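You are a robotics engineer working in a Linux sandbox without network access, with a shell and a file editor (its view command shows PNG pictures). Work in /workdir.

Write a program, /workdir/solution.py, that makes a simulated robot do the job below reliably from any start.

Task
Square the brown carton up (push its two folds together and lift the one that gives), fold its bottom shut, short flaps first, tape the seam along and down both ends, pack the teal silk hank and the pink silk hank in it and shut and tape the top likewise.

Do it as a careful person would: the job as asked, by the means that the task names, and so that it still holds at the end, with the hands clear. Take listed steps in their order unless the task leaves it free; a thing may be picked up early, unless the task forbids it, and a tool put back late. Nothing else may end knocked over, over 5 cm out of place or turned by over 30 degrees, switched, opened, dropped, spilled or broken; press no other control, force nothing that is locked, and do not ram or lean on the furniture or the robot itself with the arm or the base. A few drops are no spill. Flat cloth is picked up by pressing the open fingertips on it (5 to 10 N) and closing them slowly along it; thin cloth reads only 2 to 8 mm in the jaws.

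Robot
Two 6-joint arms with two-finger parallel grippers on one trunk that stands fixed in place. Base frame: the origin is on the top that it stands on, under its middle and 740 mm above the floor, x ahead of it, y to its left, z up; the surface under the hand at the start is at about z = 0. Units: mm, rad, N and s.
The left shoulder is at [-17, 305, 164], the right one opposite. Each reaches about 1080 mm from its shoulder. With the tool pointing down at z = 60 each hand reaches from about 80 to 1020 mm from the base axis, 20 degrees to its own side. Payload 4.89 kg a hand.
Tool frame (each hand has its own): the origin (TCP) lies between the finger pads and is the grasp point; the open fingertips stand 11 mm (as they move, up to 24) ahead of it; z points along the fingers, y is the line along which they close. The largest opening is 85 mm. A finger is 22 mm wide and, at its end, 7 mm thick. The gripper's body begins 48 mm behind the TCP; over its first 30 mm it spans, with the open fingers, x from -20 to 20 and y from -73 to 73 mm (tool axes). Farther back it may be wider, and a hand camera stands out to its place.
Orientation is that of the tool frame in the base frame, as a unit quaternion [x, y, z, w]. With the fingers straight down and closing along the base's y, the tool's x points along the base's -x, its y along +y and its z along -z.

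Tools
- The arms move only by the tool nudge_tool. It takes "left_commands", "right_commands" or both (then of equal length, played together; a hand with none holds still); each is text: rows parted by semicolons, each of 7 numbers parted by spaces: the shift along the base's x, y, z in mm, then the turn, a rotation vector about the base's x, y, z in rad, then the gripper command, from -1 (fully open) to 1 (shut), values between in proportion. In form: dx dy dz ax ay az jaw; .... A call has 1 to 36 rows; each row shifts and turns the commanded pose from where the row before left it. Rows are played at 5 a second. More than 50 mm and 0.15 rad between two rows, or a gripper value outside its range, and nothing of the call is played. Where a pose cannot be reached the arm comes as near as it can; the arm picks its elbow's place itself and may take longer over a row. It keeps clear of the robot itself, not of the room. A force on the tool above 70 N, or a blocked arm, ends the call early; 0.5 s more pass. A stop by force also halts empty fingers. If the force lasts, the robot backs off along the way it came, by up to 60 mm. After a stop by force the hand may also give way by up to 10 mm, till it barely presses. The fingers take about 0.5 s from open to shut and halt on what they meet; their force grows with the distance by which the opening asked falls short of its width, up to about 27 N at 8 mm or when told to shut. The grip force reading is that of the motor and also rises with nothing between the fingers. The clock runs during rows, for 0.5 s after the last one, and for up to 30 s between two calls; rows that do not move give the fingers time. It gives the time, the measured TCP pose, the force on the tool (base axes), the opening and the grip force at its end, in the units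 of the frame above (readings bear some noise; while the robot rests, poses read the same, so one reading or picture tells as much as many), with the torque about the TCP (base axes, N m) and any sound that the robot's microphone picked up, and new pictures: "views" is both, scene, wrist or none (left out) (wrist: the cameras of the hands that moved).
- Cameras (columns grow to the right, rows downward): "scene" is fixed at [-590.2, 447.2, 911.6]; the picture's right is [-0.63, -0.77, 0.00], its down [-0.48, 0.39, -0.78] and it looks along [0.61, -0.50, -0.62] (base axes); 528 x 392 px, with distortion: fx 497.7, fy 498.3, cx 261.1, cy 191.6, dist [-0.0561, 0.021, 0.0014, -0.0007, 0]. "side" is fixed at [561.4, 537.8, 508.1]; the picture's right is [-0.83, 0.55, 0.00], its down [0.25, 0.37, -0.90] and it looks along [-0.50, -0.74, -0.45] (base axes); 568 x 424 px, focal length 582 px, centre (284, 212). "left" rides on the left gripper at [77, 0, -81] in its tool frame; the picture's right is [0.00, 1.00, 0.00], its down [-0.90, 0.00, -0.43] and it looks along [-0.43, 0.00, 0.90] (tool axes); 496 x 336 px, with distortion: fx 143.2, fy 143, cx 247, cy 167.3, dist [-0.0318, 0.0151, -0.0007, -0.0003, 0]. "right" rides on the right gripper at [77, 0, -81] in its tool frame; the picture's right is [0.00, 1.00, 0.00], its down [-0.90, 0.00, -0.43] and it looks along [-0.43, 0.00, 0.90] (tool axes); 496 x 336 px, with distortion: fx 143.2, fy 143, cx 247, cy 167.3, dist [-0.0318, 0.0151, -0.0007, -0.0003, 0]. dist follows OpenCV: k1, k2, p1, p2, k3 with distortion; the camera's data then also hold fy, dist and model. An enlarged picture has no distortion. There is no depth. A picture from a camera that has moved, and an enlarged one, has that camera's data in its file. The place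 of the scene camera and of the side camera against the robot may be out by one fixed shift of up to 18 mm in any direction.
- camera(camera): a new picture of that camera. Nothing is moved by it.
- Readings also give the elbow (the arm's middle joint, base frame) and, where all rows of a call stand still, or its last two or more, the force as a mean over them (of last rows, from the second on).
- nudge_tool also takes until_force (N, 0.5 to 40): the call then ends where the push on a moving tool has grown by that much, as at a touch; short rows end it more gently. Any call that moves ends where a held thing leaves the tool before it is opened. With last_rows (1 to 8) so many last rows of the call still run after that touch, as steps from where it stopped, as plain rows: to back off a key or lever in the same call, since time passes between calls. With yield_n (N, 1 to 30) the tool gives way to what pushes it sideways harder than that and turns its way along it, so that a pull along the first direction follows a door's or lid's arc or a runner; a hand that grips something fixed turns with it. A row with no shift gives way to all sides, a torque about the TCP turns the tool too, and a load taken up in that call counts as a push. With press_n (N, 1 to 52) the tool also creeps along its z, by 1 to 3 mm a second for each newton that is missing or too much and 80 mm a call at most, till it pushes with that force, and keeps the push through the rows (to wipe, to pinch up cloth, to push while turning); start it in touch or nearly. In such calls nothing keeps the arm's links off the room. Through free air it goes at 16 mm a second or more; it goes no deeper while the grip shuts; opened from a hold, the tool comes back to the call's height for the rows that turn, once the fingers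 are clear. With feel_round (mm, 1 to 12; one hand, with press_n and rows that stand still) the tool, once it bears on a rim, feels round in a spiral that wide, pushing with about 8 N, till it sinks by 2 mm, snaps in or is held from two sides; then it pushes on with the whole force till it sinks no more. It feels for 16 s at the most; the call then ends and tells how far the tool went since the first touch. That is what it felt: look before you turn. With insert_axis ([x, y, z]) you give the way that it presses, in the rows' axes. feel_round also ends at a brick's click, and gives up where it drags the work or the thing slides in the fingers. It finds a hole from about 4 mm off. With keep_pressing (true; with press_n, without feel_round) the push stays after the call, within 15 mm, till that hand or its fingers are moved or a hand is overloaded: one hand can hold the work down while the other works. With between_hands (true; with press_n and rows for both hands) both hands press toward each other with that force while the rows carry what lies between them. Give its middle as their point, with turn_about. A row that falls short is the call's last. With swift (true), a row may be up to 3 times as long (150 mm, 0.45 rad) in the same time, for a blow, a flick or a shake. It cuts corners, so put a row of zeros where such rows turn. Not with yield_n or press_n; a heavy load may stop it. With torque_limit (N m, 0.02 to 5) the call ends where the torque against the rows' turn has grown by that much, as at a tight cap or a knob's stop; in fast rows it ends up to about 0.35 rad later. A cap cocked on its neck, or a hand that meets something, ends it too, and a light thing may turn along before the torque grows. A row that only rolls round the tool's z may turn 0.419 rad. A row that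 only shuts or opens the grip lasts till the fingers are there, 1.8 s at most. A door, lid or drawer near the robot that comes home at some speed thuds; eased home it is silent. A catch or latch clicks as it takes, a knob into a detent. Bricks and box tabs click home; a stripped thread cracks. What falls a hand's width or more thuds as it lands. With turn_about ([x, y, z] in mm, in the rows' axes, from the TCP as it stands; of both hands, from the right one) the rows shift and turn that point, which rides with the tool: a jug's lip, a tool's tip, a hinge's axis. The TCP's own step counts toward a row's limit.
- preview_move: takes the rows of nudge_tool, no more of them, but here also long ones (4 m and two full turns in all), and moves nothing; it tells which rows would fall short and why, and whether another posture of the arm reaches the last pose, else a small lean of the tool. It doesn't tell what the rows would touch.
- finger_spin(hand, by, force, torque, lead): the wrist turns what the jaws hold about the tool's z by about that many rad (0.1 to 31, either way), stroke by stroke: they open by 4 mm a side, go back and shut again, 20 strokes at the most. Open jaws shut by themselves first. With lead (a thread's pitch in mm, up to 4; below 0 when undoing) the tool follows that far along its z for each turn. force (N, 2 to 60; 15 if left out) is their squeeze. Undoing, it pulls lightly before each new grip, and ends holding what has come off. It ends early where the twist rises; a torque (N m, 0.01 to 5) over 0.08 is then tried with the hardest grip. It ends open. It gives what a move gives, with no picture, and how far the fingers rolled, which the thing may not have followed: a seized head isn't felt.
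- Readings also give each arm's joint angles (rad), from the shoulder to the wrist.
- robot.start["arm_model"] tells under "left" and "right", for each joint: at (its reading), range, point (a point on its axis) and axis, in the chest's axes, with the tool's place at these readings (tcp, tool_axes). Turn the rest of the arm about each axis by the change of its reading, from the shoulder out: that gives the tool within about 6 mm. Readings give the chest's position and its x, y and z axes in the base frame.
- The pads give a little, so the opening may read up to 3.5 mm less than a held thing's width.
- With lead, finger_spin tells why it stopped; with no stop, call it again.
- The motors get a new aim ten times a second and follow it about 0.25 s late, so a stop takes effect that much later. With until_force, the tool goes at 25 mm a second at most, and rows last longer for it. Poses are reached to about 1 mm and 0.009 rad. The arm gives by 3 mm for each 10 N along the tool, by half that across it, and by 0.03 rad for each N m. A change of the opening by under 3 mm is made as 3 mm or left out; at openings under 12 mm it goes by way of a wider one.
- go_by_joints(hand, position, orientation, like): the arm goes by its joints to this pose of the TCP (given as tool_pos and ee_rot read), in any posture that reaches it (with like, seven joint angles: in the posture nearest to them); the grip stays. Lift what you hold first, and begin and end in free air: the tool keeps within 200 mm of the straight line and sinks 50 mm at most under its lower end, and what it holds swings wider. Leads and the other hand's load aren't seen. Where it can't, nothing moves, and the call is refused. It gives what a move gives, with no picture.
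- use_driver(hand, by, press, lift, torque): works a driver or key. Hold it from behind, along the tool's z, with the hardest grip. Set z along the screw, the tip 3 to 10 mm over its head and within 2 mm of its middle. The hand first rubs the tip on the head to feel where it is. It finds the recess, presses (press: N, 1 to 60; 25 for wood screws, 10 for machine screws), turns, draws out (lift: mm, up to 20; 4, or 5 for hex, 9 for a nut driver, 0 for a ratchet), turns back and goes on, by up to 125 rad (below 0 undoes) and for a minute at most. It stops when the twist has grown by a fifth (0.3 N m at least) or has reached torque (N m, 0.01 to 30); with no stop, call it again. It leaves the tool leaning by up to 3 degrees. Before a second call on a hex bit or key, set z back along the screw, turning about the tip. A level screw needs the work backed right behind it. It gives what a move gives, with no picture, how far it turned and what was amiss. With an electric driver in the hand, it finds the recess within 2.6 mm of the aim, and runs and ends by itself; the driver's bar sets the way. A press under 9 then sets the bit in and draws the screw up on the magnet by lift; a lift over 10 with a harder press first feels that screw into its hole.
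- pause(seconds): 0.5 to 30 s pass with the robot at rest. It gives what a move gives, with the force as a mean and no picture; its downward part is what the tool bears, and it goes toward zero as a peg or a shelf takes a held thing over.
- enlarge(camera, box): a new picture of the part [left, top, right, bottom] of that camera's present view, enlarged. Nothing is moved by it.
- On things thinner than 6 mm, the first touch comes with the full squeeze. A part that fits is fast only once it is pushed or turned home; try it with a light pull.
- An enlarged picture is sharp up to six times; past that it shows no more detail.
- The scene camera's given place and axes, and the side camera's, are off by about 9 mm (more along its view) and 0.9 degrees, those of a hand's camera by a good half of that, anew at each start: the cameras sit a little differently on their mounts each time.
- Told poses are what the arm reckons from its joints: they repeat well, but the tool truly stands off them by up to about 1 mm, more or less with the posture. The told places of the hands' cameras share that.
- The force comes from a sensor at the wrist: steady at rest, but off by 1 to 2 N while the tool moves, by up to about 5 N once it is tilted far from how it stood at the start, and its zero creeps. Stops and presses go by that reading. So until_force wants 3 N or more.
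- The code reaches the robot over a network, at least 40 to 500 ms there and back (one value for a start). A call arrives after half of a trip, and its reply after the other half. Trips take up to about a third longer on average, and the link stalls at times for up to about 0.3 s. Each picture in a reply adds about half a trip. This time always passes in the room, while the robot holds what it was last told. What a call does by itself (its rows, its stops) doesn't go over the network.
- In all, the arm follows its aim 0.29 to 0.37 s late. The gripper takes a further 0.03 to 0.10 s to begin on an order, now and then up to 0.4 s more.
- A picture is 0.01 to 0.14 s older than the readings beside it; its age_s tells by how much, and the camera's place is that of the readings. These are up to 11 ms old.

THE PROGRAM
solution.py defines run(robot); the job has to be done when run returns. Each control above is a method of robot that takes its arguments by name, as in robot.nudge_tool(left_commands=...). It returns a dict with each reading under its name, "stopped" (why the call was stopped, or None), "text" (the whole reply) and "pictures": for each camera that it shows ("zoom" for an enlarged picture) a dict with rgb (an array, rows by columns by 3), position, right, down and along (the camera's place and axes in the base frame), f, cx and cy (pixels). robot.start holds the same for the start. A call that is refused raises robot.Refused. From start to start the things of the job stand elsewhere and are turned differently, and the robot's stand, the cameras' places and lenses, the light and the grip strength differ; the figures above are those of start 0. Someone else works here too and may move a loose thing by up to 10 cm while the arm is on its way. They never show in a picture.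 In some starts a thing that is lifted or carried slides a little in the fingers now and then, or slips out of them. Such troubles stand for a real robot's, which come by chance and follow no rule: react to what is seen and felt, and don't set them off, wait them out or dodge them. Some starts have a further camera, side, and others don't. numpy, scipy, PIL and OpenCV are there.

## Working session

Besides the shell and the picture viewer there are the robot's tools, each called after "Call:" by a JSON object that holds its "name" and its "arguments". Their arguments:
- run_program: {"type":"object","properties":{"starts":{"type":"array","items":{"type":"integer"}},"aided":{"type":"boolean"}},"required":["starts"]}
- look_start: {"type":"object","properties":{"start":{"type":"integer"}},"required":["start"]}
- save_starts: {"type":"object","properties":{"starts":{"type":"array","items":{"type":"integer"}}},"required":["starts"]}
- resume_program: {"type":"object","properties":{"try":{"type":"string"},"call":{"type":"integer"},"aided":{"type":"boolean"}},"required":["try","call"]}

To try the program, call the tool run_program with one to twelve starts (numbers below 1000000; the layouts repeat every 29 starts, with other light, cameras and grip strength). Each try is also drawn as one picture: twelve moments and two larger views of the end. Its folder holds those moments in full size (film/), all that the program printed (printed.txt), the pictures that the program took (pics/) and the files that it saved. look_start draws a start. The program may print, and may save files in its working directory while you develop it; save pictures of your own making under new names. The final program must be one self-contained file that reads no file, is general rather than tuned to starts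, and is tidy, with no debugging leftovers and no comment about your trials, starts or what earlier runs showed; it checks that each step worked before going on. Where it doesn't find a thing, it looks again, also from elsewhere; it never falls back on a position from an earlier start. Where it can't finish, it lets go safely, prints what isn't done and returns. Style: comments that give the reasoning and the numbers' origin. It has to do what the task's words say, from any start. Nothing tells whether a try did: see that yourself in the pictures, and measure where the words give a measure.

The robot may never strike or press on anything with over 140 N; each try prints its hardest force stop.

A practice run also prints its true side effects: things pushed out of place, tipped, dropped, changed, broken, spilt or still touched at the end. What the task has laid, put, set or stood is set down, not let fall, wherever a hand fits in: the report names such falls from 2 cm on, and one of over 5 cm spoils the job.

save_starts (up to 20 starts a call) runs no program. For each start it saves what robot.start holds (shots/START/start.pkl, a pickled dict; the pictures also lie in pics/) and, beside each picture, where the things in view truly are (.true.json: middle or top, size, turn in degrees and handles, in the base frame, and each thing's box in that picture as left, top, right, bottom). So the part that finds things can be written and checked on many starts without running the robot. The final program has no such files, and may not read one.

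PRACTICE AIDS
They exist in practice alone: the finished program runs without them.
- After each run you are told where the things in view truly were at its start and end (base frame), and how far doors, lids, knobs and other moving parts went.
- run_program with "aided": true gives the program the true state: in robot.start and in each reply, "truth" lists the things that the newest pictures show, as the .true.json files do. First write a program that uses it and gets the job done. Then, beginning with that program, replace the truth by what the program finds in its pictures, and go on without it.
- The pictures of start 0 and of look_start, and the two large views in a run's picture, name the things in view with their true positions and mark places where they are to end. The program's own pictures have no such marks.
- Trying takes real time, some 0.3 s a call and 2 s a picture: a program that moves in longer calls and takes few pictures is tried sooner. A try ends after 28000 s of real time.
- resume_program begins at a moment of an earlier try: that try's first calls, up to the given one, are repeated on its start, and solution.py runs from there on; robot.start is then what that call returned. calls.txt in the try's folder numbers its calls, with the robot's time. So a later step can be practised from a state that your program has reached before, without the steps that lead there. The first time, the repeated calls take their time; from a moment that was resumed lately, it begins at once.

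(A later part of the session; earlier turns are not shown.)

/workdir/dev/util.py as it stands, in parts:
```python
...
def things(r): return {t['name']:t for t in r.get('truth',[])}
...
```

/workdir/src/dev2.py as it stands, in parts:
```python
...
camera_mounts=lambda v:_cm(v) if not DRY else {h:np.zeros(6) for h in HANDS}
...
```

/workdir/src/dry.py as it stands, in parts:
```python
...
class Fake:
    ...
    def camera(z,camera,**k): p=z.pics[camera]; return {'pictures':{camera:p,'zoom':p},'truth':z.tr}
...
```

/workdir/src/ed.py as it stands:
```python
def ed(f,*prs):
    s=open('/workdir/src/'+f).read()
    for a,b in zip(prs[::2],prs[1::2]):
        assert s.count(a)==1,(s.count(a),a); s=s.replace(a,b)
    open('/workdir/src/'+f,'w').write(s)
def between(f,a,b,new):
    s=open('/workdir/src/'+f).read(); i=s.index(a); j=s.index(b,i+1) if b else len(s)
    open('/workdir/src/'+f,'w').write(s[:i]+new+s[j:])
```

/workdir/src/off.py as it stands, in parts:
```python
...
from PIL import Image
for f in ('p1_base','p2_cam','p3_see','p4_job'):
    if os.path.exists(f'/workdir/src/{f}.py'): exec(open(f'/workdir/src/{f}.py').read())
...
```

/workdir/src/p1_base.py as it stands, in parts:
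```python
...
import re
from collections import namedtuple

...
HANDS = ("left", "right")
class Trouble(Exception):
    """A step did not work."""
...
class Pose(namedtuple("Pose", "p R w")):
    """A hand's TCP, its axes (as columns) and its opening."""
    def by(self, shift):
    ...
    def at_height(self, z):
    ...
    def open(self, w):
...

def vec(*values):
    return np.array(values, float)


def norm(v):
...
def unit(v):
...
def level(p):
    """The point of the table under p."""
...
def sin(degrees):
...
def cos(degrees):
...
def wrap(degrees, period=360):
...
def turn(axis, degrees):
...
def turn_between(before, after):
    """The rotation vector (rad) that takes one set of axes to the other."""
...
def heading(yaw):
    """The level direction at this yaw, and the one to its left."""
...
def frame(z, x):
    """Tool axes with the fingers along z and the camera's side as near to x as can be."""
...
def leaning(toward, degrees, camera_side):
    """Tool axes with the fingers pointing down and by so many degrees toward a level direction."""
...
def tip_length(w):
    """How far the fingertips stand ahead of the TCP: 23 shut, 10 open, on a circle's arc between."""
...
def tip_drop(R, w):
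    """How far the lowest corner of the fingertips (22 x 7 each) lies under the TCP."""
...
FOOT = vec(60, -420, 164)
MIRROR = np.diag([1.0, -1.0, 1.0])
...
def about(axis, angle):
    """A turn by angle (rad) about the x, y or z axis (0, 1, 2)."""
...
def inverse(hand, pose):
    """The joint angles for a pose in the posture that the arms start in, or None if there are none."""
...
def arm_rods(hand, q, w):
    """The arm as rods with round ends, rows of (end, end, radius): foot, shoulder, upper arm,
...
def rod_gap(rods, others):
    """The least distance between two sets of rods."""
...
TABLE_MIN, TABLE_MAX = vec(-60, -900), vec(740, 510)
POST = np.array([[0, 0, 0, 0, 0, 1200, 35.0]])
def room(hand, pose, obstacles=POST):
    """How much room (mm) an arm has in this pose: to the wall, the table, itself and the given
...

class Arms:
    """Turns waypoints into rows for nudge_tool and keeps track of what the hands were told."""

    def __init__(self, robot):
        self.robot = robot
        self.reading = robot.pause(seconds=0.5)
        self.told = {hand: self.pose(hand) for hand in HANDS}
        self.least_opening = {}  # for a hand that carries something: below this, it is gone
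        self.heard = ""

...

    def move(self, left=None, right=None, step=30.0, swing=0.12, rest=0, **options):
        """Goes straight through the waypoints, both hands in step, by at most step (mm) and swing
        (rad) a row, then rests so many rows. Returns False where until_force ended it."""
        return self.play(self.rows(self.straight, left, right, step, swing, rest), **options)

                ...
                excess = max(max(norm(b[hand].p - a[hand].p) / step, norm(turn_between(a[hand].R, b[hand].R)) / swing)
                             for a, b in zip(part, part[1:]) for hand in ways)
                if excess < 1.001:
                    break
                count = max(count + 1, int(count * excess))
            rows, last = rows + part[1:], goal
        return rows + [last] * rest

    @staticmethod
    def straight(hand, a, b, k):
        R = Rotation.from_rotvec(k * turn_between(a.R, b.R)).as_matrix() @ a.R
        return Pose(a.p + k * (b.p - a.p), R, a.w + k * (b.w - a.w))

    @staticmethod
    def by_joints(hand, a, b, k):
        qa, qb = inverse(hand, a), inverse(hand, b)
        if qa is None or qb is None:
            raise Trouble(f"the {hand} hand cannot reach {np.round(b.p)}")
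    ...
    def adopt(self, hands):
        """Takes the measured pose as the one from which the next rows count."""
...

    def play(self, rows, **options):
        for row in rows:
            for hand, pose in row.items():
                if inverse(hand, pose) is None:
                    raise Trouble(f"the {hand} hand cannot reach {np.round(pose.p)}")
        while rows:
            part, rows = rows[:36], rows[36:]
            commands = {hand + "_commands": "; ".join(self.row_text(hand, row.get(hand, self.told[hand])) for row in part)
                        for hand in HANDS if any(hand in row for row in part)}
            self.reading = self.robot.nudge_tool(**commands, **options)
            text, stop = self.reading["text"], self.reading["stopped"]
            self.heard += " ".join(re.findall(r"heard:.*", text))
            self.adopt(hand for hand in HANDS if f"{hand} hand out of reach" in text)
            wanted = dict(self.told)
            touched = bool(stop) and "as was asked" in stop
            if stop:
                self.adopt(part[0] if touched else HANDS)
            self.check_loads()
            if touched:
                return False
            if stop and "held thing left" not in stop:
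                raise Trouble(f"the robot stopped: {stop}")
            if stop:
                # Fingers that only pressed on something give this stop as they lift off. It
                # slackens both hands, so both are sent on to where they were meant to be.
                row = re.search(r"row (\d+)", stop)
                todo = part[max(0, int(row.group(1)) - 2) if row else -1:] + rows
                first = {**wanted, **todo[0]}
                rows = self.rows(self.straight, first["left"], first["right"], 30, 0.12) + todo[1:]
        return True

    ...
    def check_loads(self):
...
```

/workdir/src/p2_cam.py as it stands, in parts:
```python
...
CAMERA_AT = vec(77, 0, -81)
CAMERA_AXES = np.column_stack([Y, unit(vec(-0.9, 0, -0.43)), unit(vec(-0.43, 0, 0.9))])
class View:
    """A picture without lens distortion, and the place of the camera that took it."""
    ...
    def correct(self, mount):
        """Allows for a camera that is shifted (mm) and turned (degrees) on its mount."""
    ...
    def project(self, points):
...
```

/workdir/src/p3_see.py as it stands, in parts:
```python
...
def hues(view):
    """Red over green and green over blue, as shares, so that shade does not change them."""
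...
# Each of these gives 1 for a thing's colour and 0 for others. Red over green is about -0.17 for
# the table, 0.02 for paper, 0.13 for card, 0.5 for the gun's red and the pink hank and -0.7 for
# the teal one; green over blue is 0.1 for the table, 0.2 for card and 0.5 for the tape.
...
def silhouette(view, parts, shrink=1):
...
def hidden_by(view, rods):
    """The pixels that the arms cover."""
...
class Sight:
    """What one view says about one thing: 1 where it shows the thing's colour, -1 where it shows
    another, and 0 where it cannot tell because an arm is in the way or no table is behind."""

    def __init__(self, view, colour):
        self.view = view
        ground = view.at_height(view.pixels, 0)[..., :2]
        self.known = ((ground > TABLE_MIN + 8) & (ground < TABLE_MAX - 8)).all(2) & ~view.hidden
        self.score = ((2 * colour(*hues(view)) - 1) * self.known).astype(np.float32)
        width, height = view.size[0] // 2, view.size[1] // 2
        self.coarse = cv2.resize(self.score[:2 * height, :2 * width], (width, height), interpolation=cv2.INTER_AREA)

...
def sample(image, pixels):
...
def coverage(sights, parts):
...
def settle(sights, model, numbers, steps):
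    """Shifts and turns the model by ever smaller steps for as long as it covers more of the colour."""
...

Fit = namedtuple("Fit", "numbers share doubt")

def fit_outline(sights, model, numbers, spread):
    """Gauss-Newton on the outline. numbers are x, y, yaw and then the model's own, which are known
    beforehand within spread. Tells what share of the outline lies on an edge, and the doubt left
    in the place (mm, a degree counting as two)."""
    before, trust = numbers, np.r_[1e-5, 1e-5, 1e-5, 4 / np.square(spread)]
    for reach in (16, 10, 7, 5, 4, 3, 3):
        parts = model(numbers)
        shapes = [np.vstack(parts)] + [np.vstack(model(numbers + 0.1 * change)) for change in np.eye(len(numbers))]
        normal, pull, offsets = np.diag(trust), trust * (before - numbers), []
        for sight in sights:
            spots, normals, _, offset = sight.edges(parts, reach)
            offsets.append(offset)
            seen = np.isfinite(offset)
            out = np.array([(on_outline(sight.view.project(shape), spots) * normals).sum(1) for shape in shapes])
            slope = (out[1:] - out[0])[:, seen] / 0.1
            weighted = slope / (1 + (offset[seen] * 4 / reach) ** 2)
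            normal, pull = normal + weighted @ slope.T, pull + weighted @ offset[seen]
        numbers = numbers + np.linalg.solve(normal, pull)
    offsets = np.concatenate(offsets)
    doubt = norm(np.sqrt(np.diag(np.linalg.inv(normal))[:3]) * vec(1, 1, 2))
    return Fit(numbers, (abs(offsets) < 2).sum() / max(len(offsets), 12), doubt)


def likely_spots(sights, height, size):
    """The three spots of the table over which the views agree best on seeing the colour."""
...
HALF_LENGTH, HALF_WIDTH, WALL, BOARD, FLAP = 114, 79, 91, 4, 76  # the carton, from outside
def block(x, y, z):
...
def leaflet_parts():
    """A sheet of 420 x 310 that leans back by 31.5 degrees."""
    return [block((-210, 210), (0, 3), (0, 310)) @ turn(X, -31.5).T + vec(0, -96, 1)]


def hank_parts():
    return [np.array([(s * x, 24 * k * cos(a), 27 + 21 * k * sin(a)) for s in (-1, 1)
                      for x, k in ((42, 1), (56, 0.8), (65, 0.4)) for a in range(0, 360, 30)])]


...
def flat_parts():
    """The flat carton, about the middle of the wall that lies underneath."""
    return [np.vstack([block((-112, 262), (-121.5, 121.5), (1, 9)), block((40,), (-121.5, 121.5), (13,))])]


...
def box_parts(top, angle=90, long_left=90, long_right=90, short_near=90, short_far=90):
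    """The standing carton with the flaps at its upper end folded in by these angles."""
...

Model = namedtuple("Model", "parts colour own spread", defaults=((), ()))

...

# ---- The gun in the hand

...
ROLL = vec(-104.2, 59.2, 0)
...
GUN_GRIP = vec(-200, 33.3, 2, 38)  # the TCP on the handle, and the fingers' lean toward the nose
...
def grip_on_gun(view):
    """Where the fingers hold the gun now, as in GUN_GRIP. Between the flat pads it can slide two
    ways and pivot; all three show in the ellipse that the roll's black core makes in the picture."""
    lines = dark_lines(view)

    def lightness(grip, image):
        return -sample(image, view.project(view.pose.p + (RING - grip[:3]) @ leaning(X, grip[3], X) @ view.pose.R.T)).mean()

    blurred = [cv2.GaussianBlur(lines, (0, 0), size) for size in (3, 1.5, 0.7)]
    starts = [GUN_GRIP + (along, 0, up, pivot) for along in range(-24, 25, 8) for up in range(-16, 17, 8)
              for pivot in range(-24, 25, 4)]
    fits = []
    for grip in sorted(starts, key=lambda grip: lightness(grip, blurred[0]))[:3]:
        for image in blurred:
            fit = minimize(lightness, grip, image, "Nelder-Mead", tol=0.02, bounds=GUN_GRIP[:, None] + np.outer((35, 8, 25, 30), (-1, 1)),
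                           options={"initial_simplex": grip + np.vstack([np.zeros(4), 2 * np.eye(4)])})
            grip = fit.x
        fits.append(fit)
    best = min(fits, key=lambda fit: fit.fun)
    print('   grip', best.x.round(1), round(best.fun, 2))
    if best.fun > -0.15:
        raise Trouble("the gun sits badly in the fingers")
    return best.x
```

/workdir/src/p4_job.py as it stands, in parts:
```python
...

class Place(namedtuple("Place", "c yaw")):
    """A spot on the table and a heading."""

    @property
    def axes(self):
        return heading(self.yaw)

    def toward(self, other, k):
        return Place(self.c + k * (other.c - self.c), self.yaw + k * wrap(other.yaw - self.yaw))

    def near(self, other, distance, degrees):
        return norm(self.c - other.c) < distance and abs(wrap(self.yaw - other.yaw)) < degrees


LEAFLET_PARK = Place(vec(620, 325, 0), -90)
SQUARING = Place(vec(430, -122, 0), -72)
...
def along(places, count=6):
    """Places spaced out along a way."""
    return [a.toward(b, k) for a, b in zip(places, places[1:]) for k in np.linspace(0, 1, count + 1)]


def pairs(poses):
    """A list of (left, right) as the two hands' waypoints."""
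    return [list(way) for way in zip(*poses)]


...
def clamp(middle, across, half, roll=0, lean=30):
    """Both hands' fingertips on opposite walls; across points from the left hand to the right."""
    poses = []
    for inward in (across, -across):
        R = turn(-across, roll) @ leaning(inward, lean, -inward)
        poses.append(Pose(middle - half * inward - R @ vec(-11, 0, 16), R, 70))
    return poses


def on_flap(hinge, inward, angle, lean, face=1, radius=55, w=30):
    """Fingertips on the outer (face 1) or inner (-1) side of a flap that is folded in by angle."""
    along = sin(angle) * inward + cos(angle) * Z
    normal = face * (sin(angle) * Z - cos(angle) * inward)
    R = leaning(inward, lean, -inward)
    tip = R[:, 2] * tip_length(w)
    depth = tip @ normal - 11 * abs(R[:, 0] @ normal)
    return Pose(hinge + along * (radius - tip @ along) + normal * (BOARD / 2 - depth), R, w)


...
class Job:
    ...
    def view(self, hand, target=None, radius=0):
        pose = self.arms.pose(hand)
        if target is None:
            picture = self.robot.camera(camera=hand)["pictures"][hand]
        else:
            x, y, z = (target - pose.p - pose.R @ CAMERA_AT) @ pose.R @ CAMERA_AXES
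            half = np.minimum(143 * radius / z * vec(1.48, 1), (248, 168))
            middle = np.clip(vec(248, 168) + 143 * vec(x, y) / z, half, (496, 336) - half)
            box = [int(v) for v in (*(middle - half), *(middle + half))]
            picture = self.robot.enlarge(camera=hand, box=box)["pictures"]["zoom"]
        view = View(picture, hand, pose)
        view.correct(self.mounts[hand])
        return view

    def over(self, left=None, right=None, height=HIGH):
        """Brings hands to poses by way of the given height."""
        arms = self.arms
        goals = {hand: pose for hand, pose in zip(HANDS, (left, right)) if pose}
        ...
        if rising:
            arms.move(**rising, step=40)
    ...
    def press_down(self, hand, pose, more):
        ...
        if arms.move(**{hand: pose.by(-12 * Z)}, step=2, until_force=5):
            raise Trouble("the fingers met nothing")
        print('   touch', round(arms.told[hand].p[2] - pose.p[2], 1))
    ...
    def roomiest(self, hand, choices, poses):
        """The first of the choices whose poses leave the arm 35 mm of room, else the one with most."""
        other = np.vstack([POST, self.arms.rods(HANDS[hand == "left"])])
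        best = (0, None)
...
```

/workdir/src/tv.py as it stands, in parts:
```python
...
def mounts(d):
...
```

```bash
cd /workdir/src; cp p4_job.py /workdir/dev/p4_old.py; python3 - <<'E'
from ed import *
between('p1_base.py','    def move(self','    @staticmethod\n    def straight','''    def queue(self, left=None, right=None, step=30.0, swing=0.12, rest=0, between=None):
        """Plans a way through the waypoints, both hands in step, by at most step (mm) and swing (rad)
        a row, and a rest of so many rows. It is played with the next move, since every call costs time."""
        between = between or self.straight
        ways = {hand: [way] if isinstance(way, Pose) else list(way)
                for hand, way in zip(HANDS, (left, right)) if way is not None}
        last = dict(self.told)
        for row in self.rows:
            last.update(row)
        for k in range(max(map(len, ways.values()))):
            goal = {hand: way[min(k, len(way) - 1)] for hand, way in ways.items()}
            count = 1
            while True:
                part = [{hand: between(hand, last[hand], goal[hand], i / count) for hand in ways}
                        for i in range(count + 1)]
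                excess = max(max(norm(b[hand].p - a[hand].p) / step, norm(turn_between(a[hand].R, b[hand].R)) / swing)
                             for a, b in zip(part, part[1:]) for hand in ways)
                if excess < 1.001:
                    break
                count = max(count + 1, int(count * excess))
            self.rows, last = self.rows + part[1:], goal
        self.rows += [last] * rest

    def move(self, left=None, right=None, step=30.0, swing=0.12, rest=0, **options):
        """Goes straight through the waypoints. Returns False where until_force ended it."""
        self.queue(left, right, step, swing, rest)
        return self.play(**options)

    def travel(self, left=None, right=None):
        """Goes through free air by the joints, which never winds the wrist up to its stop."""
        self.queue(left, right, rest=2, between=self.by_joints, **FAST)
        moved = list(self.rows[-1])
        self.play()
        # A stop leaves the robot's aim about 1.5 mm off what it reads; at rest in the air they agree.
        self.adopt(moved)

''')
ed('p1_base.py','''    def play(self, rows, **options):
''','''    def play(self, **options):
        rows, self.rows = self.rows, []
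''','''                first = {**wanted, **todo[0]}
                rows = self.rows(self.straight, first["left"], first["right"], 30, 0.12) + todo[1:]
''','''                self.queue(**{**wanted, **todo[0]})
                rows, self.rows = self.rows + todo[1:], []
''','''            part, rows = rows[:36], rows[36:]
''','''            part, rows, wanted = rows[:36], rows[36:], dict(self.told)
''','''            wanted = dict(self.told)
            touched''','''            touched''','''                row = re.search(r"row (\\d+)", stop)
                todo = part[max(0, int(row.group(1)) - 2) if row else -1:] + rows
''','''                number = re.search(r"row (\\d+)", stop)
                played = min(max(int(number.group(1)) - 1, 1), len(part)) if number else len(part)
                for row in part[:played]:
                    wanted.update(row)
''','''{**wanted, **todo[0]})
                rows, self.rows = self.rows + todo[1:], []''','''wanted)
                rows, self.rows = self.rows + part[played:] + rows, []''',
'''        self.least_opening = {} ''','''        self.rows = []
        self.least_opening = {} ''','''class Arms:''','''FAST = {"step": 48, "swing": 0.145}  # just under what nudge_tool allows in a row


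class Arms:''')
between('p3_see.py','Model = namedtuple','# ---- The gun in the hand','''# own: the model's own numbers and spread: how well they are known; period: the turn that leaves its outline the same.
Model = namedtuple("Model", "parts colour own spread period", defaults=((), (), 180))


def placed(model):
    return lambda numbers: [part @ about(2, np.radians(numbers[2])).T + level(numbers) for part in model.parts(*numbers[3:])]


def locate(sights, model, guess, anywhere=True):
    """The best fit of the model: at the guess if it fits there, else near it, else anywhere."""
    shape, numbers = placed(model), np.r_[guess.c[:2], guess.yaw, model.own]
    fits = []
    for steps in ((), (40, 20, 10, 5)):
        fits.append(fit_outline(sights, shape, settle(sights, shape, numbers, steps)[1], model.spread))
        if not anywhere or fits[-1].share > 0.85 and fits[-1].doubt < 3:
            return fits[-1]
    corners = np.vstack(model.parts(*model.own))
    starts = [np.r_[spot[:2], guess.yaw + yaw, model.own]
              for spot in likely_spots(sights, corners[:, 2].mean(), np.ptp(corners[:, 1]))
              for yaw in np.arange(10, model.period, 20) - model.period / 2]
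    starts.sort(key=lambda numbers: -coverage(sights, shape(numbers)))
    settled = sorted((settle(sights, shape, numbers, (32, 16, 8, 4)) for numbers in starts[:5]), key=lambda s: -s[0])
    fits += [fit_outline(sights, shape, numbers, model.spread) for _, numbers in settled[:2]]
    return max(fits, key=lambda fit: fit.merit)


def standing(top, long, short):
    return Model(lambda *own: box_parts(top, *own), card_colour, (90, long, long, short, short), (3, 8, 8, 8, 8))


LEAFLET = Model(leaflet_parts, paper_colour)
GUN = Model(gun_parts, gun_colour, period=360)
HANKS = {"teal hank": Model(hank_parts, teal_colour, (27,), (8,)), "pink hank": Model(hank_parts, pink_colour, (27,), (8,))}
FLAT = Model(flat_parts, card_colour)
TUBE = Model(tube_parts, card_colour, (81,), (6,))
ON_END = Model(on_end_parts, card_colour)

# One end of the standing carton: its height once shut, and its shapes on the way there. A crease
# keeps about 0.6 of what it was bent beyond 13 degrees, which gives the angles that flaps rest at.
End = namedtuple("End", "top open short_in long_in shut")
BOTTOM, TOP = [End(top, *(standing(top, *folds) for folds in ((splay, 0), (splay, 88), (46, 88), (90, 90))))
               for top, splay in ((169, 0), (95, -33))]
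UPRIGHT = standing(TOP.top, 0, 0)


''')
ed('p3_see.py','Fit = namedtuple("Fit", "numbers share doubt")','Fit = namedtuple("Fit", "numbers share doubt merit")',
'''    return Fit(numbers, (abs(offsets) < 2).sum() / max(len(offsets), 12), doubt)''','''    share = (abs(offsets) < 2).sum() / max(len(offsets), 12)
    return Fit(numbers, share, doubt, coverage(sights, model(numbers)) * (1 + share))''',
'''Tells what share of the outline lies on an edge, and the doubt left
    in the place (mm, a degree counting as two)."""''','''Tells what share of the outline lies on an edge, the doubt left in
    the place (mm, a degree counting as two), and a merit by which rival fits are compared."""''',
'''    def __init__(self, view, colour):''','''    def __init__(self, view, colour, lookalikes=()):''',
'''because an arm is in the way or no table is behind."""''','''because an arm is in the way or no bare table is behind."""''',
''' & ~view.hidden
''',''' & ~view.hidden
        self.known &= silhouette(view, lookalikes) == 0
''','''    """A sheet of 420 x 310 that leans back by 31.5 degrees."""
    return [block((-210, 210), (0, 3), (0, 310)) @ turn(X, -31.5).T + vec(0, -96, 1)]''','''    """A sheet on a card of 428 x 306 that leans back by 30 degrees."""
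    return [block((-214, 214), (0, 3), (0, 306)) @ turn(X, -30.3).T + vec(0, -98.5, 1)]''',
'block((-112, 262), (-121.5, 121.5), (1, 9)), block((40,), (-121.5, 121.5), (13,))','block((-108, 261), (-121, 121), (1, 9)), block((40,), (-121, 121), (12,))',
'def hank_parts():','def hank_parts(height):','27 + 21 * k','height + 21 * k',"    print('   grip', best.x.round(1), round(best.fun, 2))\n",'')
ed('p1_base.py','''def vec(*values):''','''class Place(namedtuple("Place", "c yaw")):
    """A spot on the table and a heading."""

    @property
    def axes(self):
        return heading(self.yaw)

    def toward(self, other, k):
        return Place(self.c + k * (other.c - self.c), self.yaw + k * wrap(other.yaw - self.yaw))

    def near(self, other, distance, degrees):
        return norm(self.c - other.c) < distance and abs(wrap(self.yaw - other.yaw)) < degrees


def vec(*values):''')
E
cat > p4_cell.py <<'E'


# ----------------------------------------------------------------------------------------------
# Looking and getting about
# ----------------------------------------------------------------------------------------------

HIGH = 330  # the TCP crosses the table at this height, with the fingertips 40 over the leaflet
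REST = {"left": Pose(vec(370, 290, 380), frame(-Z, -X), 85), "right": Pose(vec(500, -380, 380), frame(-Z, -X), 85)}

Thing = namedtuple("Thing", "place model own")


def other(hand):
    return HANDS[hand == "left"]


def parts_of(thing):
    return placed(thing.model)(np.r_[thing.place.c[:2], thing.place.yaw, thing.own])


class Workplace:
    """Knows where the things are, looks for them and brings the hands to them."""

    def __init__(self, robot):
        self.robot = robot
        self.arms = Arms(robot)
        self.mounts = {hand: np.zeros(6) for hand in HANDS}
        self.things = {}
        self.board = []  # the board under the hanks, which has the carton's colour
        self.just_seen = None  # the thing that was measured last, as long as no hand has gone to it
        self.missed_at = None  # where a look from close by last failed to find its thing

    def at(self, name):
        return self.things[name].place

    def expect(self, name, place=None, model=None):
        thing = self.things[name]
        self.things[name] = Thing(place or thing.place, *((model, model.own) if model else thing[1:]))

    # ---- Getting about

    def over(self, left=None, right=None, height=HIGH):
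        """Brings hands to poses by way of the given height."""
        arms = self.arms
        goals = {hand: pose for hand, pose in zip(HANDS, (left, right)) if pose}
        risen, above = ({hand: poses[hand].at_height(max(height, poses[hand].p[2])) for hand in goals}
                        for poses in (arms.told, goals))
        arms.queue(**risen, step=40)
        for hand in goals:
            if min(room(hand, arms.by_joints(hand, risen[hand], above[hand], k)) for k in (0.2, 0.35, 0.5, 0.65, 0.8)) < 0:
                above[hand] = [REST[hand].open(goals[hand].w), above[hand]]
        arms.travel(**above)
        if any(pose.p[2] < height for pose in goals.values()):
            arms.move(**goals, rest=1)

    def obstacles(self, hand):
        return np.vstack([POST, self.arms.rods(other(hand))])

    def roomiest(self, hand, choices, poses, clutter=POST):
        """The first of the choices whose poses leave the arm 35 mm of room, else the one with most.
        The clutter is light, so 15 mm of room to it count as enough."""
        obstacles = np.vstack([self.obstacles(hand), clutter - 20 * np.eye(7)[6]])
        most, best = 0, None
        for choice in choices:
            least = 35
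            for pose in poses(choice):
                least = min(least, room(hand, pose, obstacles))
                if least <= most:
                    break
            else:
                most, best = least, choice
            if most == 35:
                break
        if best is None:
            raise Trouble(f"the {hand} hand has no room to work")
        return best

    def vantage(self, hand, target, eye, obstacles):
        """A roomy pose from which the camera sees the target, as near to eye as may be."""
        now, best = inverse(hand, self.arms.told[hand]), (-np.inf, REST[hand])
        for shift in [0 * X] + [size * heading(yaw)[0] for size in (70, 140, 220, 300) for yaw in range(0, 360, 45)]:
            sight = unit(target - eye - shift)
            for side in range(0, 360, 30):
                R = frame(sight, heading(side)[0])
                pose = Pose(eye + shift - R @ CAMERA_AT, R, 85)
                q = inverse(hand, pose)
                if q is None or pose.p[2] < HIGH - 30:
                    continue
                score = -norm(shift) / 4 - (0 if now is None else 4 * abs(q - now).max())
                if score > best[0]:
                    line = np.r_[target, eye + shift + 150 * sight, 0][None]
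                    clear = rod_gap(line, np.vstack([obstacles, arm_rods(hand, q, 85)[:5]]))
                    score += 3 * min(0, room(hand, pose, obstacles) - 45) + min(0, clear - 60)
                    best = max(best, (score, pose), key=lambda entry: entry[0])
        return best[1]

    # ---- Looking

    def view(self, hand, target=None, radius=0):
        """A hand camera's whole picture, or the enlarged part that shows so much round a target."""
        pose = self.arms.pose(hand)
        if target is None:
            picture = self.robot.camera(camera=hand)["pictures"][hand]
        else:
            whole = self.robot.start["pictures"][hand]
            size = vec(*whole["rgb"].shape[1::-1])
            x, y, z = (target - pose.p - pose.R @ CAMERA_AT) @ pose.R @ CAMERA_AXES
            scale = whole["f"] / max(z, 20)
            half = size * min(scale * radius / size[1], 0.5)
            middle = np.clip(size / 2 + scale * vec(x, y), half, size - half)
            box = [int(v) for v in (*(middle - half), *(middle + half))]
            picture = self.robot.enlarge(camera=hand, box=box)["pictures"]["zoom"]
        view = View(picture, hand, pose)
        view.correct(self.mounts[hand])
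        view.hidden = hidden_by(view, np.vstack([self.arms.rods(hand) for hand in HANDS]))
        return view

    def view_of(self, name, hand):
        corners = np.vstack(parts_of(self.things[name]))
        middle = (corners.min(0) + corners.max(0)) / 2
        return self.view(hand, middle, np.linalg.norm(corners - middle, axis=1).max() + 60)

    def sweep(self):
        """Views of the whole table, from six poses a hand that differ in place, roll and lean."""
        views = []
        for spot, side, lean in (((420, -380, 380), 180, 20), ((380, -330, 450), 150, -30), ((350, -420, 370), 90, 0),
                                 ((330, -350, 420), 40, -10), ((330, -330, 400), -105, -10), ((380, -400, 360), 180, -10)):
            side = heading(side)[0]
            right = Pose(vec(*spot), leaning(-side, lean, side), 85)
            self.over(Pose(MIRROR @ right.p - 170 * Y, MIRROR @ right.R @ MIRROR, 85), right, 360)
            views += [self.view(hand) for hand in HANDS]
        return views

    def two_views(self, name, veer=0):
        """One view from nearly straight above, which shows the whole plan, and a slanting one for the heights."""
        c, top = self.at(name).c, np.vstack(parts_of(self.things[name]))[:, 2].max()
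        target, height = c + top / 2 * Z, max(430, top + 230)
        eyes = [c + turn(Z, veer) @ eye for eye in (vec(-20, 60, height), vec(-100, -280, 430))]
        if c[0] > 330 and abs(c[1]) < 180:  # in easy reach of both arms
            left = self.vantage("left", target, eyes[0], POST)
            rods = arm_rods("left", inverse("left", left), 85)
            self.over(left, self.vantage("right", target, eyes[1], np.vstack([POST, rods])))
            return [self.view_of(name, hand) for hand in HANDS]
        hand, views = HANDS[int(c[1] < -330)], []
        rods = arm_rods(other(hand), inverse(other(hand), REST[other(hand)]), 85)
        for eye in (c + height * Z, c + turn(Z, veer) @ unit(vec(330, 0, 0) - c) * 250 + 430 * Z):
            self.over(**{**REST, hand: self.vantage(hand, target, eye, np.vstack([POST, rods]))})
            views.append(self.view_of(name, hand))
        return views

    def find(self, name, views, models, anywhere=True):
        """The thing as the views show it, in the shape that fits best, or None."""
        lookalikes = []
        if name == "carton":
            lookalikes = self.board + parts_of(self.things["leaflet"]) + parts_of(self.things["gun"])
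        sights = [Sight(view, models[0].colour, lookalikes) for view in views]
        fit, model = max(((locate(sights, model, self.at(name), anywhere), model) for model in models),
                         key=lambda entry: entry[0].merit)
        if fit.share > 0.55 and fit.doubt < 5:
            return Thing(Place(level(fit.numbers), fit.numbers[2]), model, fit.numbers[3:])
        return None

    def look(self, name, *models):
        """Measures a thing that may have any of these shapes. If it is not where it should be, it
        is looked for from another side, and then all over the table."""
        if self.just_seen == name and self.things[name].model in models:
            return self.things[name]
        views = self.two_views(name)
        thing = self.find(name, views, models) or self.find(name, views + self.two_views(name, -60), models)
        if not thing or not thing.place.near(self.at(name), 70, 181):
            thing = thing or self.find(name, self.sweep(), models)
            if not thing:
                raise Trouble(f"the {name} is nowhere to be seen")
            self.things[name] = thing
            thing = self.find(name, self.two_views(name), models) or thing
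        self.things[name], self.just_seen = thing, name
        return thing

    def approach(self, name, left, right, height, cameras=HANDS, slack=15):
        """Brings the hands close to a thing and makes sure that nobody has moved it meanwhile. A view
        from so near can mislead, so it is overruled once a look from above has contradicted it."""
        self.just_seen, (place, model, own) = None, self.things[name]
        self.over(left, right, height)
        thing = self.find(name, [self.view_of(name, hand) for hand in cameras], [model._replace(own=own)], False)
        if not (thing and thing.place.near(place, slack, 6)) and not (self.missed_at and self.missed_at.near(place, 5, 3)):
            self.missed_at = place
            raise Trouble(f"the {name} has moved")

    def press_down(self, hand, pose, more):
        """Lowers the fingertips until they touch, about at pose, and then by more (2 to 3 N a mm).
        Returns the height that keeps this push."""
        arms = self.arms
        arms.move(**{hand: pose.by(9 * Z)}, step=20)
        if arms.move(**{hand: pose.by(-12 * Z)}, step=2, until_force=5):
            raise Trouble("the fingers met nothing")
        arms.move(**{hand: pose.at_height(arms.told[hand].p[2] - more)}, rest=1)
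        return arms.told[hand].p[2]
E
rm p4_job.py; cat > p5_job.py <<'E'


# ----------------------------------------------------------------------------------------------
# The job
# ----------------------------------------------------------------------------------------------

# Where the work is done. These follow from the arms' reach: only in the middle of the table can
# the hands face each other, and the leaflet has to make way for that.
LEAFLET_PARK = Place(vec(620, 325, 0), -90)
SQUARING = Place(vec(430, -122, 0), -72)  # turned so that neither wrist stretches out as the carton is stood up
BENCH = Place(vec(460, 5, 0), 0)  # leaves the gun 30 mm to the wall behind the table
GUN_READY = Place(vec(520, -450, 0), -70)


def along(places, count=6):
    """Places spaced out along a way."""
    return [a.toward(b, k) for a, b in zip(places, places[1:]) for k in np.linspace(0, 1, count + 1)]


def pairs(poses):
    """A list of (left, right) as the two hands' waypoints."""
    return [list(way) for way in zip(*poses)]


def leaflet_grip(place, w):
    """The fingers astride the sheet's right edge, low enough not to tip it as it slides."""
    e, t = place.axes
    up = sin(31.5) * t + cos(31.5) * Z
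    return Pose(place.c - 97 * t + 3 * Z + 130 * up + 200 * e, frame(-e * sin(58) - up * cos(58), up), w)


def clamp(middle, across, half, roll=0, lean=30):
    """Both hands' fingertips on opposite walls; across points from the left hand to the right.
    The fingers are spread, so that the carton follows a roll; 4 mm a side make 10 N."""
    poses = []
    for inward in (across, -across):
        R = turn(-across, roll) @ leaning(inward, lean, -inward)
        poses.append(Pose(middle - half * inward - R @ vec(-11, 0, 16), R, 70))
    return poses


def on_flap(hinge, inward, angle, lean, face=1, radius=55, w=30):
    """Fingertips on the outer (face 1) or inner (-1) side of a flap that is folded in by angle."""
    flap = sin(angle) * inward + cos(angle) * Z
    normal = face * (sin(angle) * Z - cos(angle) * inward)
    R = leaning(inward, lean, -inward)
    tip = R[:, 2] * tip_length(w)
    depth = tip @ normal - 11 * abs(R[:, 0] @ normal)
    return Pose(hinge + flap * (radius - tip @ flap) + normal * (BOARD / 2 - depth), R, w)


def gun_grip(place, grip, w):
    """The hand on a gun that lies on its side with the roll's hub up."""
    axes = turn(Z, place.yaw)
    return Pose(place.c + 29 * Z + axes @ (grip[:3] - ROLL), axes @ leaning(X, grip[3], X), w)


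def hank_grip(place, z, side, pitch, roll, w):
    """The fingers astride a hank's middle, only 11 mm past it, so that they fit beside another."""
    e = side * place.axes[0]
    R = turn(e, roll) @ leaning(e, pitch, e)
    return Pose(place.c + z * Z - 10 * R[:, 2], R, w)


class Job(Workplace):
    """Each step looks at its thing first. It returns True if nothing is left to do; otherwise it
    does what comes next and is called again, so that nothing counts as done before it was seen."""

    def survey(self):
        views = self.sweep()
        self.mounts = camera_mounts(views)
        for name, model in (*HANKS.items(), ("leaflet", LEAFLET), ("gun", GUN), ("carton", FLAT)):
            # Of a model's two alike headings, the one that faces the robot is taken.
            self.things[name] = Thing(Place(BENCH.c, -90), model, model.own)
            self.things[name] = self.find(name, views, [model]) or self.look(name, model)
        self.home = {name: thing.place for name, thing in self.things.items()}
        teal, pink = (self.home[name] for name in HANKS)
        self.board = [block((-110, 110), (-95, 95), (0, 30)) @ turn(Z, teal.yaw).T + (teal.c + pink.c) / 2]
        return True

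    # ---- Making room, and putting things back

    def slide_leaflet(self, goal):
        arms, place = self.arms, self.look("leaflet", LEAFLET).place
        if place.near(goal, 18, 5):
            return True
        grip, end = leaflet_grip(place, 60), leaflet_grip(goal, 60)
        watching = self.vantage("left", place.c + 130 * Z, vec(270, 200, 450), POST)
        self.approach("leaflet", watching, grip.by(-60 * grip.R[:, 2]), HIGH, ["left"])
        arms.move(right=grip, step=20)
        arms.move(right=grip.open(0), rest=3)
        lane = Place(vec(570, min(place.c[1], goal.c[1]) + 60, 0), -90)  # from here on it runs along the wall
        self.expect("leaflet", goal)
        arms.move(right=[leaflet_grip(spot, 0) for spot in ([goal] if place.near(goal, 150, 45) else [lane, goal])], step=25)
        arms.move(right=end, rest=2)
        arms.move(right=end.by(-70 * end.R[:, 2]))
        return False

    def drag_gun(self, goal, slack):
        """Slides the gun along the table with two fingertips on its roll: its handle may point where
        no arm can follow, and what slides cannot fall."""
        arms, place = self.arms, self.look("gun", GUN).place
        if place.near(goal, slack, slack / 2):
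            return True

        def fingers(spot, rise, side, lean):
            side = heading(spot.yaw + side)[0]
            R = leaning(side, lean, side)
            return Pose(spot.c - R @ vec(0, 0, tip_length(70)), R, 70).at_height(54 + rise + tip_drop(R, 70))

        # It is turned on the half of the way that is farther from the arm's foot.
        fetching = norm(goal.c - FOOT) > norm(place.c - FOOT)
        way = [place, Place((place.c + goal.c) / 2, place.yaw if fetching else goal.yaw), goal]
        style = self.roomiest("right", [(side, lean) for lean in (0, 12, -12, 24, -24, 35, -35) for side in range(0, 360, 15)],
                              lambda style: [fingers(place, 150, *style)] + [fingers(spot, 0, *style) for spot in along(way)])
        self.approach("gun", REST["left"], fingers(place, 60, *style), 200, ["right"])
        z = self.press_down("right", fingers(place, 0, *style), 5)
        self.expect("gun", goal)
        arms.move(right=[fingers(spot, 0, *style).at_height(z) for spot in way[1:]], step=15, swing=0.08)
        arms.move(right=fingers(goal, 120, *style))
        return False

    def shelf(self):
        """The spot for the finished carton with most room to the leaflet's place, the board and
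        the right arm's shoulder, which sweeps 215 mm round its foot."""
        leaflet, half = self.home["leaflet"], vec(HALF_LENGTH, HALF_WIDTH, 0)

        def gap(spot):
            t = leaflet.axes[1]
            return min((leaflet.c - spot) @ t - 98 - half @ abs(t), self.board[0][:, 1].min() - spot[1] - HALF_WIDTH,
                       norm(level(spot - half - FOOT)) - 215 + 30)

        return max((vec(x, y, 0) for x in range(200, 270, 10) for y in range(-190, -90, 10)), key=gap)

    def slide_carton_aside(self):
        arms, place, goal = self.arms, self.look("carton", TOP.shut).place, self.shelf()
        if norm(place.c - goal) < 15:
            return True
        R = frame(-Z, -place.axes[0])
        way = [Pose(c + (TOP.top + tip_drop(R, 64)) * Z, R, 64) for c in (place.c, vec(place.c[0], goal[1], 0), goal)]
        self.approach("carton", way[0].by(60 * Z), REST["right"], 200, ["left"])
        z = self.press_down("left", way[0], 5)
        self.expect("carton", Place(goal, place.yaw))
        arms.move([pose.at_height(z) for pose in way[1:]], step=15)
        arms.move(way[-1].by(100 * Z))
        return False

    # ---- Squaring the carton up

    def open_carton(self):
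        place, shape, own = self.look("carton", FLAT, TUBE, BOTTOM.open)
        if shape is FLAT and not place.near(SQUARING, 90, 181):
            self.pull_carton_out(place)
        elif shape is FLAT and not place.near(SQUARING, 12, 3.5):
            self.align_carton(place)
        elif shape is FLAT:
            self.square(place)
        elif shape is TUBE:
            self.stand_up(place)
        else:
            return self.centre_carton(122)
        return False

    @staticmethod
    def on_flat_carton(place, z_left, z_right):
        """Fingertips near both ends of the flat carton, the left ones leaning clear of the post."""
        e, t = place.axes
        return (Pose(place.c - 60 * e + 45 * t + z_left * Z, turn(t, -2) @ leaning(-t, 20, -t), 70),
                Pose(place.c + 190 * e + z_right * Z, frame(-Z, -t), 40))

    def pull_carton_out(self, place):
        """One hand slides the flat carton to where the second can get at it."""
        def fingers(spot, z):
            return self.on_flat_carton(spot, z, z)[0]

        self.approach("carton", fingers(place, 90), REST["right"], HIGH, ["left"])
        z = self.press_down("left", fingers(place, 31), 5)
        goal = Place(SQUARING.c + vec(20, -38, 0), SQUARING.yaw)  # the far end trails, so aim beyond
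        lane = Place(vec(380, (place.c[1] - 175) / 2, 0), place.yaw)  # first straight out, past the board
        self.expect("carton", goal)
        self.arms.move([fingers(spot, z) for spot in (lane, goal)], step=15)
        self.arms.move(fingers(goal, 150))

    def align_carton(self, place):
        self.approach("carton", *self.on_flat_carton(place, 60, 60), 150)
        heights = [self.press_down(hand, pose, 4) for hand, pose in zip(HANDS, self.on_flat_carton(place, 31, 35))]
        self.expect("carton", SQUARING)
        self.arms.move(*pairs(self.on_flat_carton(spot, *heights) for spot in along([place, SQUARING], 12)), step=12, rest=1)
        self.arms.move(*self.on_flat_carton(SQUARING, 150, 150))

    def square(self, place):
        """The left fingertips stop one fold while the right ones push the other, which gives upward."""
        arms, e = self.arms, place.axes[0]
        fold, hinge = place.c - 106 * e + BOARD * Z, place.c + 106 * e + BOARD * Z

        def backstop(angle, squeeze):
            R = leaning(e, np.clip(angle - 50, 0, 44), -e)  # leans back as the wall rises toward it
            tip, z = R @ vec(-11, 0, 21), tip_drop(R, 40) + 0.5
            inset = ((z + tip[2] - BOARD) * cos(angle) - BOARD) / sin(angle) if angle > 60 else -BOARD
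            return Pose(fold + e * (inset + squeeze) - tip, R, 40).at_height(z)

        def lifter(angle, squeeze, rise=0):
            R = leaning(e, np.interp(angle, [2, 90, 120], [0, 25, 55]), e)
            edge = hinge + 142 * (cos(angle) * e + sin(angle) * Z) + BOARD * (e + Z)
            return Pose(edge - squeeze * unit(edge - fold) - R @ vec(-11, 0, 10) + rise * Z, R, 40)

        ready = [backstop(2, -11), lifter(2, -19).at_height(23.1)]
        self.approach("carton", *[pose.by(40 * Z) for pose in ready], 150, slack=8)
        arms.move(*[[pose.by(10 * Z), pose] for pose in ready], step=10)
        # 8 mm a side make about 20 N, enough for the pads to carry the fold up by friction.
        arms.move(backstop(2, 8), lifter(2, 8), step=3)
        arms.move(right=[lifter(angle, 8) for angle in (3, 4, 5, 6, 8, 10)], step=3)
        squeezes = [(angle, np.interp(angle, [10, 20, 30], [8, 0, -1])) for angle in range(15, 106, 5)]
        arms.move(*pairs((backstop(*s), lifter(*s)) for s in squeezes), step=14)
        # The creases spring back, so the right hand bends them on to about 140 degrees.
        arms.move(right=lifter(110, 0, -1))
        arms.move([arms.told["left"].by(-30 * e), arms.told["left"].by(-110 * e + 40 * Z)])
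        arms.move(right=[lifter(angle, 0, -1) for angle in range(115, 131, 5)], step=14)
        arms.move(right=[lifter(angle, 0, -1) for angle in range(131, 145)], until_force=5)
        arms.move(right=[lifter(angle, -2, 2) for angle in range(130, 65, -5)], step=14)
        arms.move(right=arms.told["right"].by(20 * (e + Z)))
        self.expect("carton", Place(place.c + 12 * e, place.yaw), TUBE)

    def stand_up(self, place):
        """Rolls the opened carton by a quarter turn, onto the edges of its top flaps."""
        arms, e = self.arms, place.axes[0]
        self.approach("carton", *clamp(place.c + 135 * Z, e, HALF_LENGTH + 45), 230)
        arms.move(*clamp(place.c + 75 * Z, e, HALF_LENGTH + 25, -45))
        arms.move(*clamp(place.c + 75 * Z, e, HALF_LENGTH - 4, -45), step=5, rest=2)
        arms.queue(*clamp(place.c + 130 * Z, e, HALF_LENGTH - 4, -45), step=20)
        c, e = SQUARING.c, SQUARING.axes[0]
        arms.queue(*pairs(clamp(c + 165 * Z, e, HALF_LENGTH - 4, roll) for roll in range(-45, 46, 5)), step=20)
        self.expect("carton", SQUARING, BOTTOM.open)
        arms.move(*clamp(c + 130 * Z, e, HALF_LENGTH - 4, 45), step=20)
        arms.move(*clamp(c + 120.5 * Z, e, HALF_LENGTH - 4, 45), step=3, rest=1)
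        arms.move(*clamp(c + 120.5 * Z, e, HALF_LENGTH + 6, 45), step=3)
        arms.move(*clamp(c + 120.5 * Z, e, HALF_LENGTH + 40, 45))
        arms.travel(*clamp(c + 250 * Z, e, HALF_LENGTH + 50, lean=12))

    def centre_carton(self, z, slack=14):
        """Lifts the standing carton onto the bench by its end walls, at height z, unless it is there."""
        arms, place = self.arms, self.at("carton")
        if place.near(BENCH, slack, 4):
            return True

        def held(k, rise, gap, lean=12):
            spot = place.toward(BENCH, k)
            return clamp(spot.c + (z + rise) * Z, spot.axes[0], HALF_LENGTH + gap, lean=lean)

        self.approach("carton", *held(0, 130, 30), z + 170)
        arms.move(*held(0, 0, 20))
        arms.move(*held(0, 0, -4), step=5, rest=2)
        self.expect("carton", BENCH)
        arms.move(*pairs([held(k, 8, -4) for k in np.linspace(0, 1, 13)] + [held(1, 0, -4)]), step=20, rest=2)
        arms.move(*held(1, 0, 8), step=3)
        arms.move(*pairs([held(1, 60, 10), held(1, 160, 20, 4)]))
        return False

    # ---- Flaps

    def fold_flaps(self, end):
        """Folds the short flaps in and then the long ones, which stay half open until they are taped."""
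        place, shape, own = self.look("carton", *end[1:])
        if shape in (end.long_in, end.shut) and min(own[1:3]) > 30:
            return True
        if shape is end.open or self.jammed:
            self.fold_short_flaps(place, end)
        else:
            self.fold_long_flaps(place, end, min(own[1:3]))
        return False

    jammed = False  # whether the long flaps last ran against a short one

    def fold_short_flaps(self, place, end):
        e = place.axes[0]

        def on(angle):
            lean = np.interp(angle, [-15, 30, 120, 160], [8, 20, 20, 4])
            return [on_flap(place.c - 112 * inward + (end.top - 6) * Z, inward, angle, lean) for inward in (e, -e)]

        self.approach("carton", *[pose.by(50 * Z) for pose in on(-15)], end.top + 120)
        self.expect("carton", model=end.short_in)
        self.jammed = False
        # Bent to 160 degrees they spring back to 88, just under the long flaps' hinges.
        self.arms.move(*pairs(on(angle) for angle in range(-15, 161, 5)), rest=2)
        self.arms.move(*pairs(on(angle) for angle in range(150, 59, -10)))

    def fold_long_flaps(self, place, end, now):
        arms, t = self.arms, place.axes[1]

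        def on(angle, away=0, rise=0):
            return [on_flap(place.c - (77 + away) * inward + (end.top - 2 + rise) * Z, inward, angle, 28) for inward in (-t, t)]

        self.approach("carton", *on(now - 8, 30, 50), end.top + 120)
        arms.move(*pairs([on(now - 8, 30)] + [on(angle) for angle in np.linspace(now - 8, max(now - 8, -5), 6)]))
        if not arms.move(*pairs(on(angle) for angle in np.linspace(max(now, 0), max(now, 0) + 30, 7)), until_force=22):
            self.jammed = True
            raise Trouble("a short flap is in the way of the long ones")
        self.expect("carton", model=end.long_in)
        arms.move(*pairs(on(angle) for angle in np.linspace(max(now, 0) + 35, 95, 13)), rest=1)
        arms.move(*pairs(on(angle) for angle in range(85, 24, -10)))

    def spread_long_flaps(self, place):
        """Makes room for the hand, which is wider than the carton: bent out to 70 degrees they stay at 33."""
        t = place.axes[1]

        def on(angle):
            return [on_flap(place.c - 77 * inward + (TOP.top - 2) * Z, inward, angle, 15, -1, 60) for inward in (-t, t)]

        self.approach("carton", *[pose.by(50 * Z) for pose in on(10)], 230)
        self.expect("carton", model=TOP.open)
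        self.arms.move(*on(10), step=15)
        self.arms.move(*pairs(on(angle) for angle in range(5, -71, -5)), rest=1, until_force=15)
        self.arms.move(*pairs(on(angle) for angle in range(-60, -19, 10)))

    # ---- Turning the carton over

    def turn_over(self):
        # With its bottom up and its bottom down the carton has the same outline; it is the
        # quarter turn between them that tells which it is.
        place, shape, own = self.look("carton", ON_END, *((UPRIGHT, TOP.open) if self.tipped else (BOTTOM.shut,)))
        self.tipped |= shape is ON_END
        if shape is BOTTOM.shut:
            self.tip_over(place, 122, HALF_LENGTH, ON_END)
        elif shape is ON_END:
            self.tip_over(place, HALF_LENGTH, 47.5, UPRIGHT)
        elif max(own[1:3]) > -22:
            self.spread_long_flaps(place)
        else:
            return True
        return False

    tipped = False

    def tip_over(self, place, before, after, shape):
        """A quarter turn, held by the middles of the long walls, whose height goes from before to after."""
        arms = self.arms

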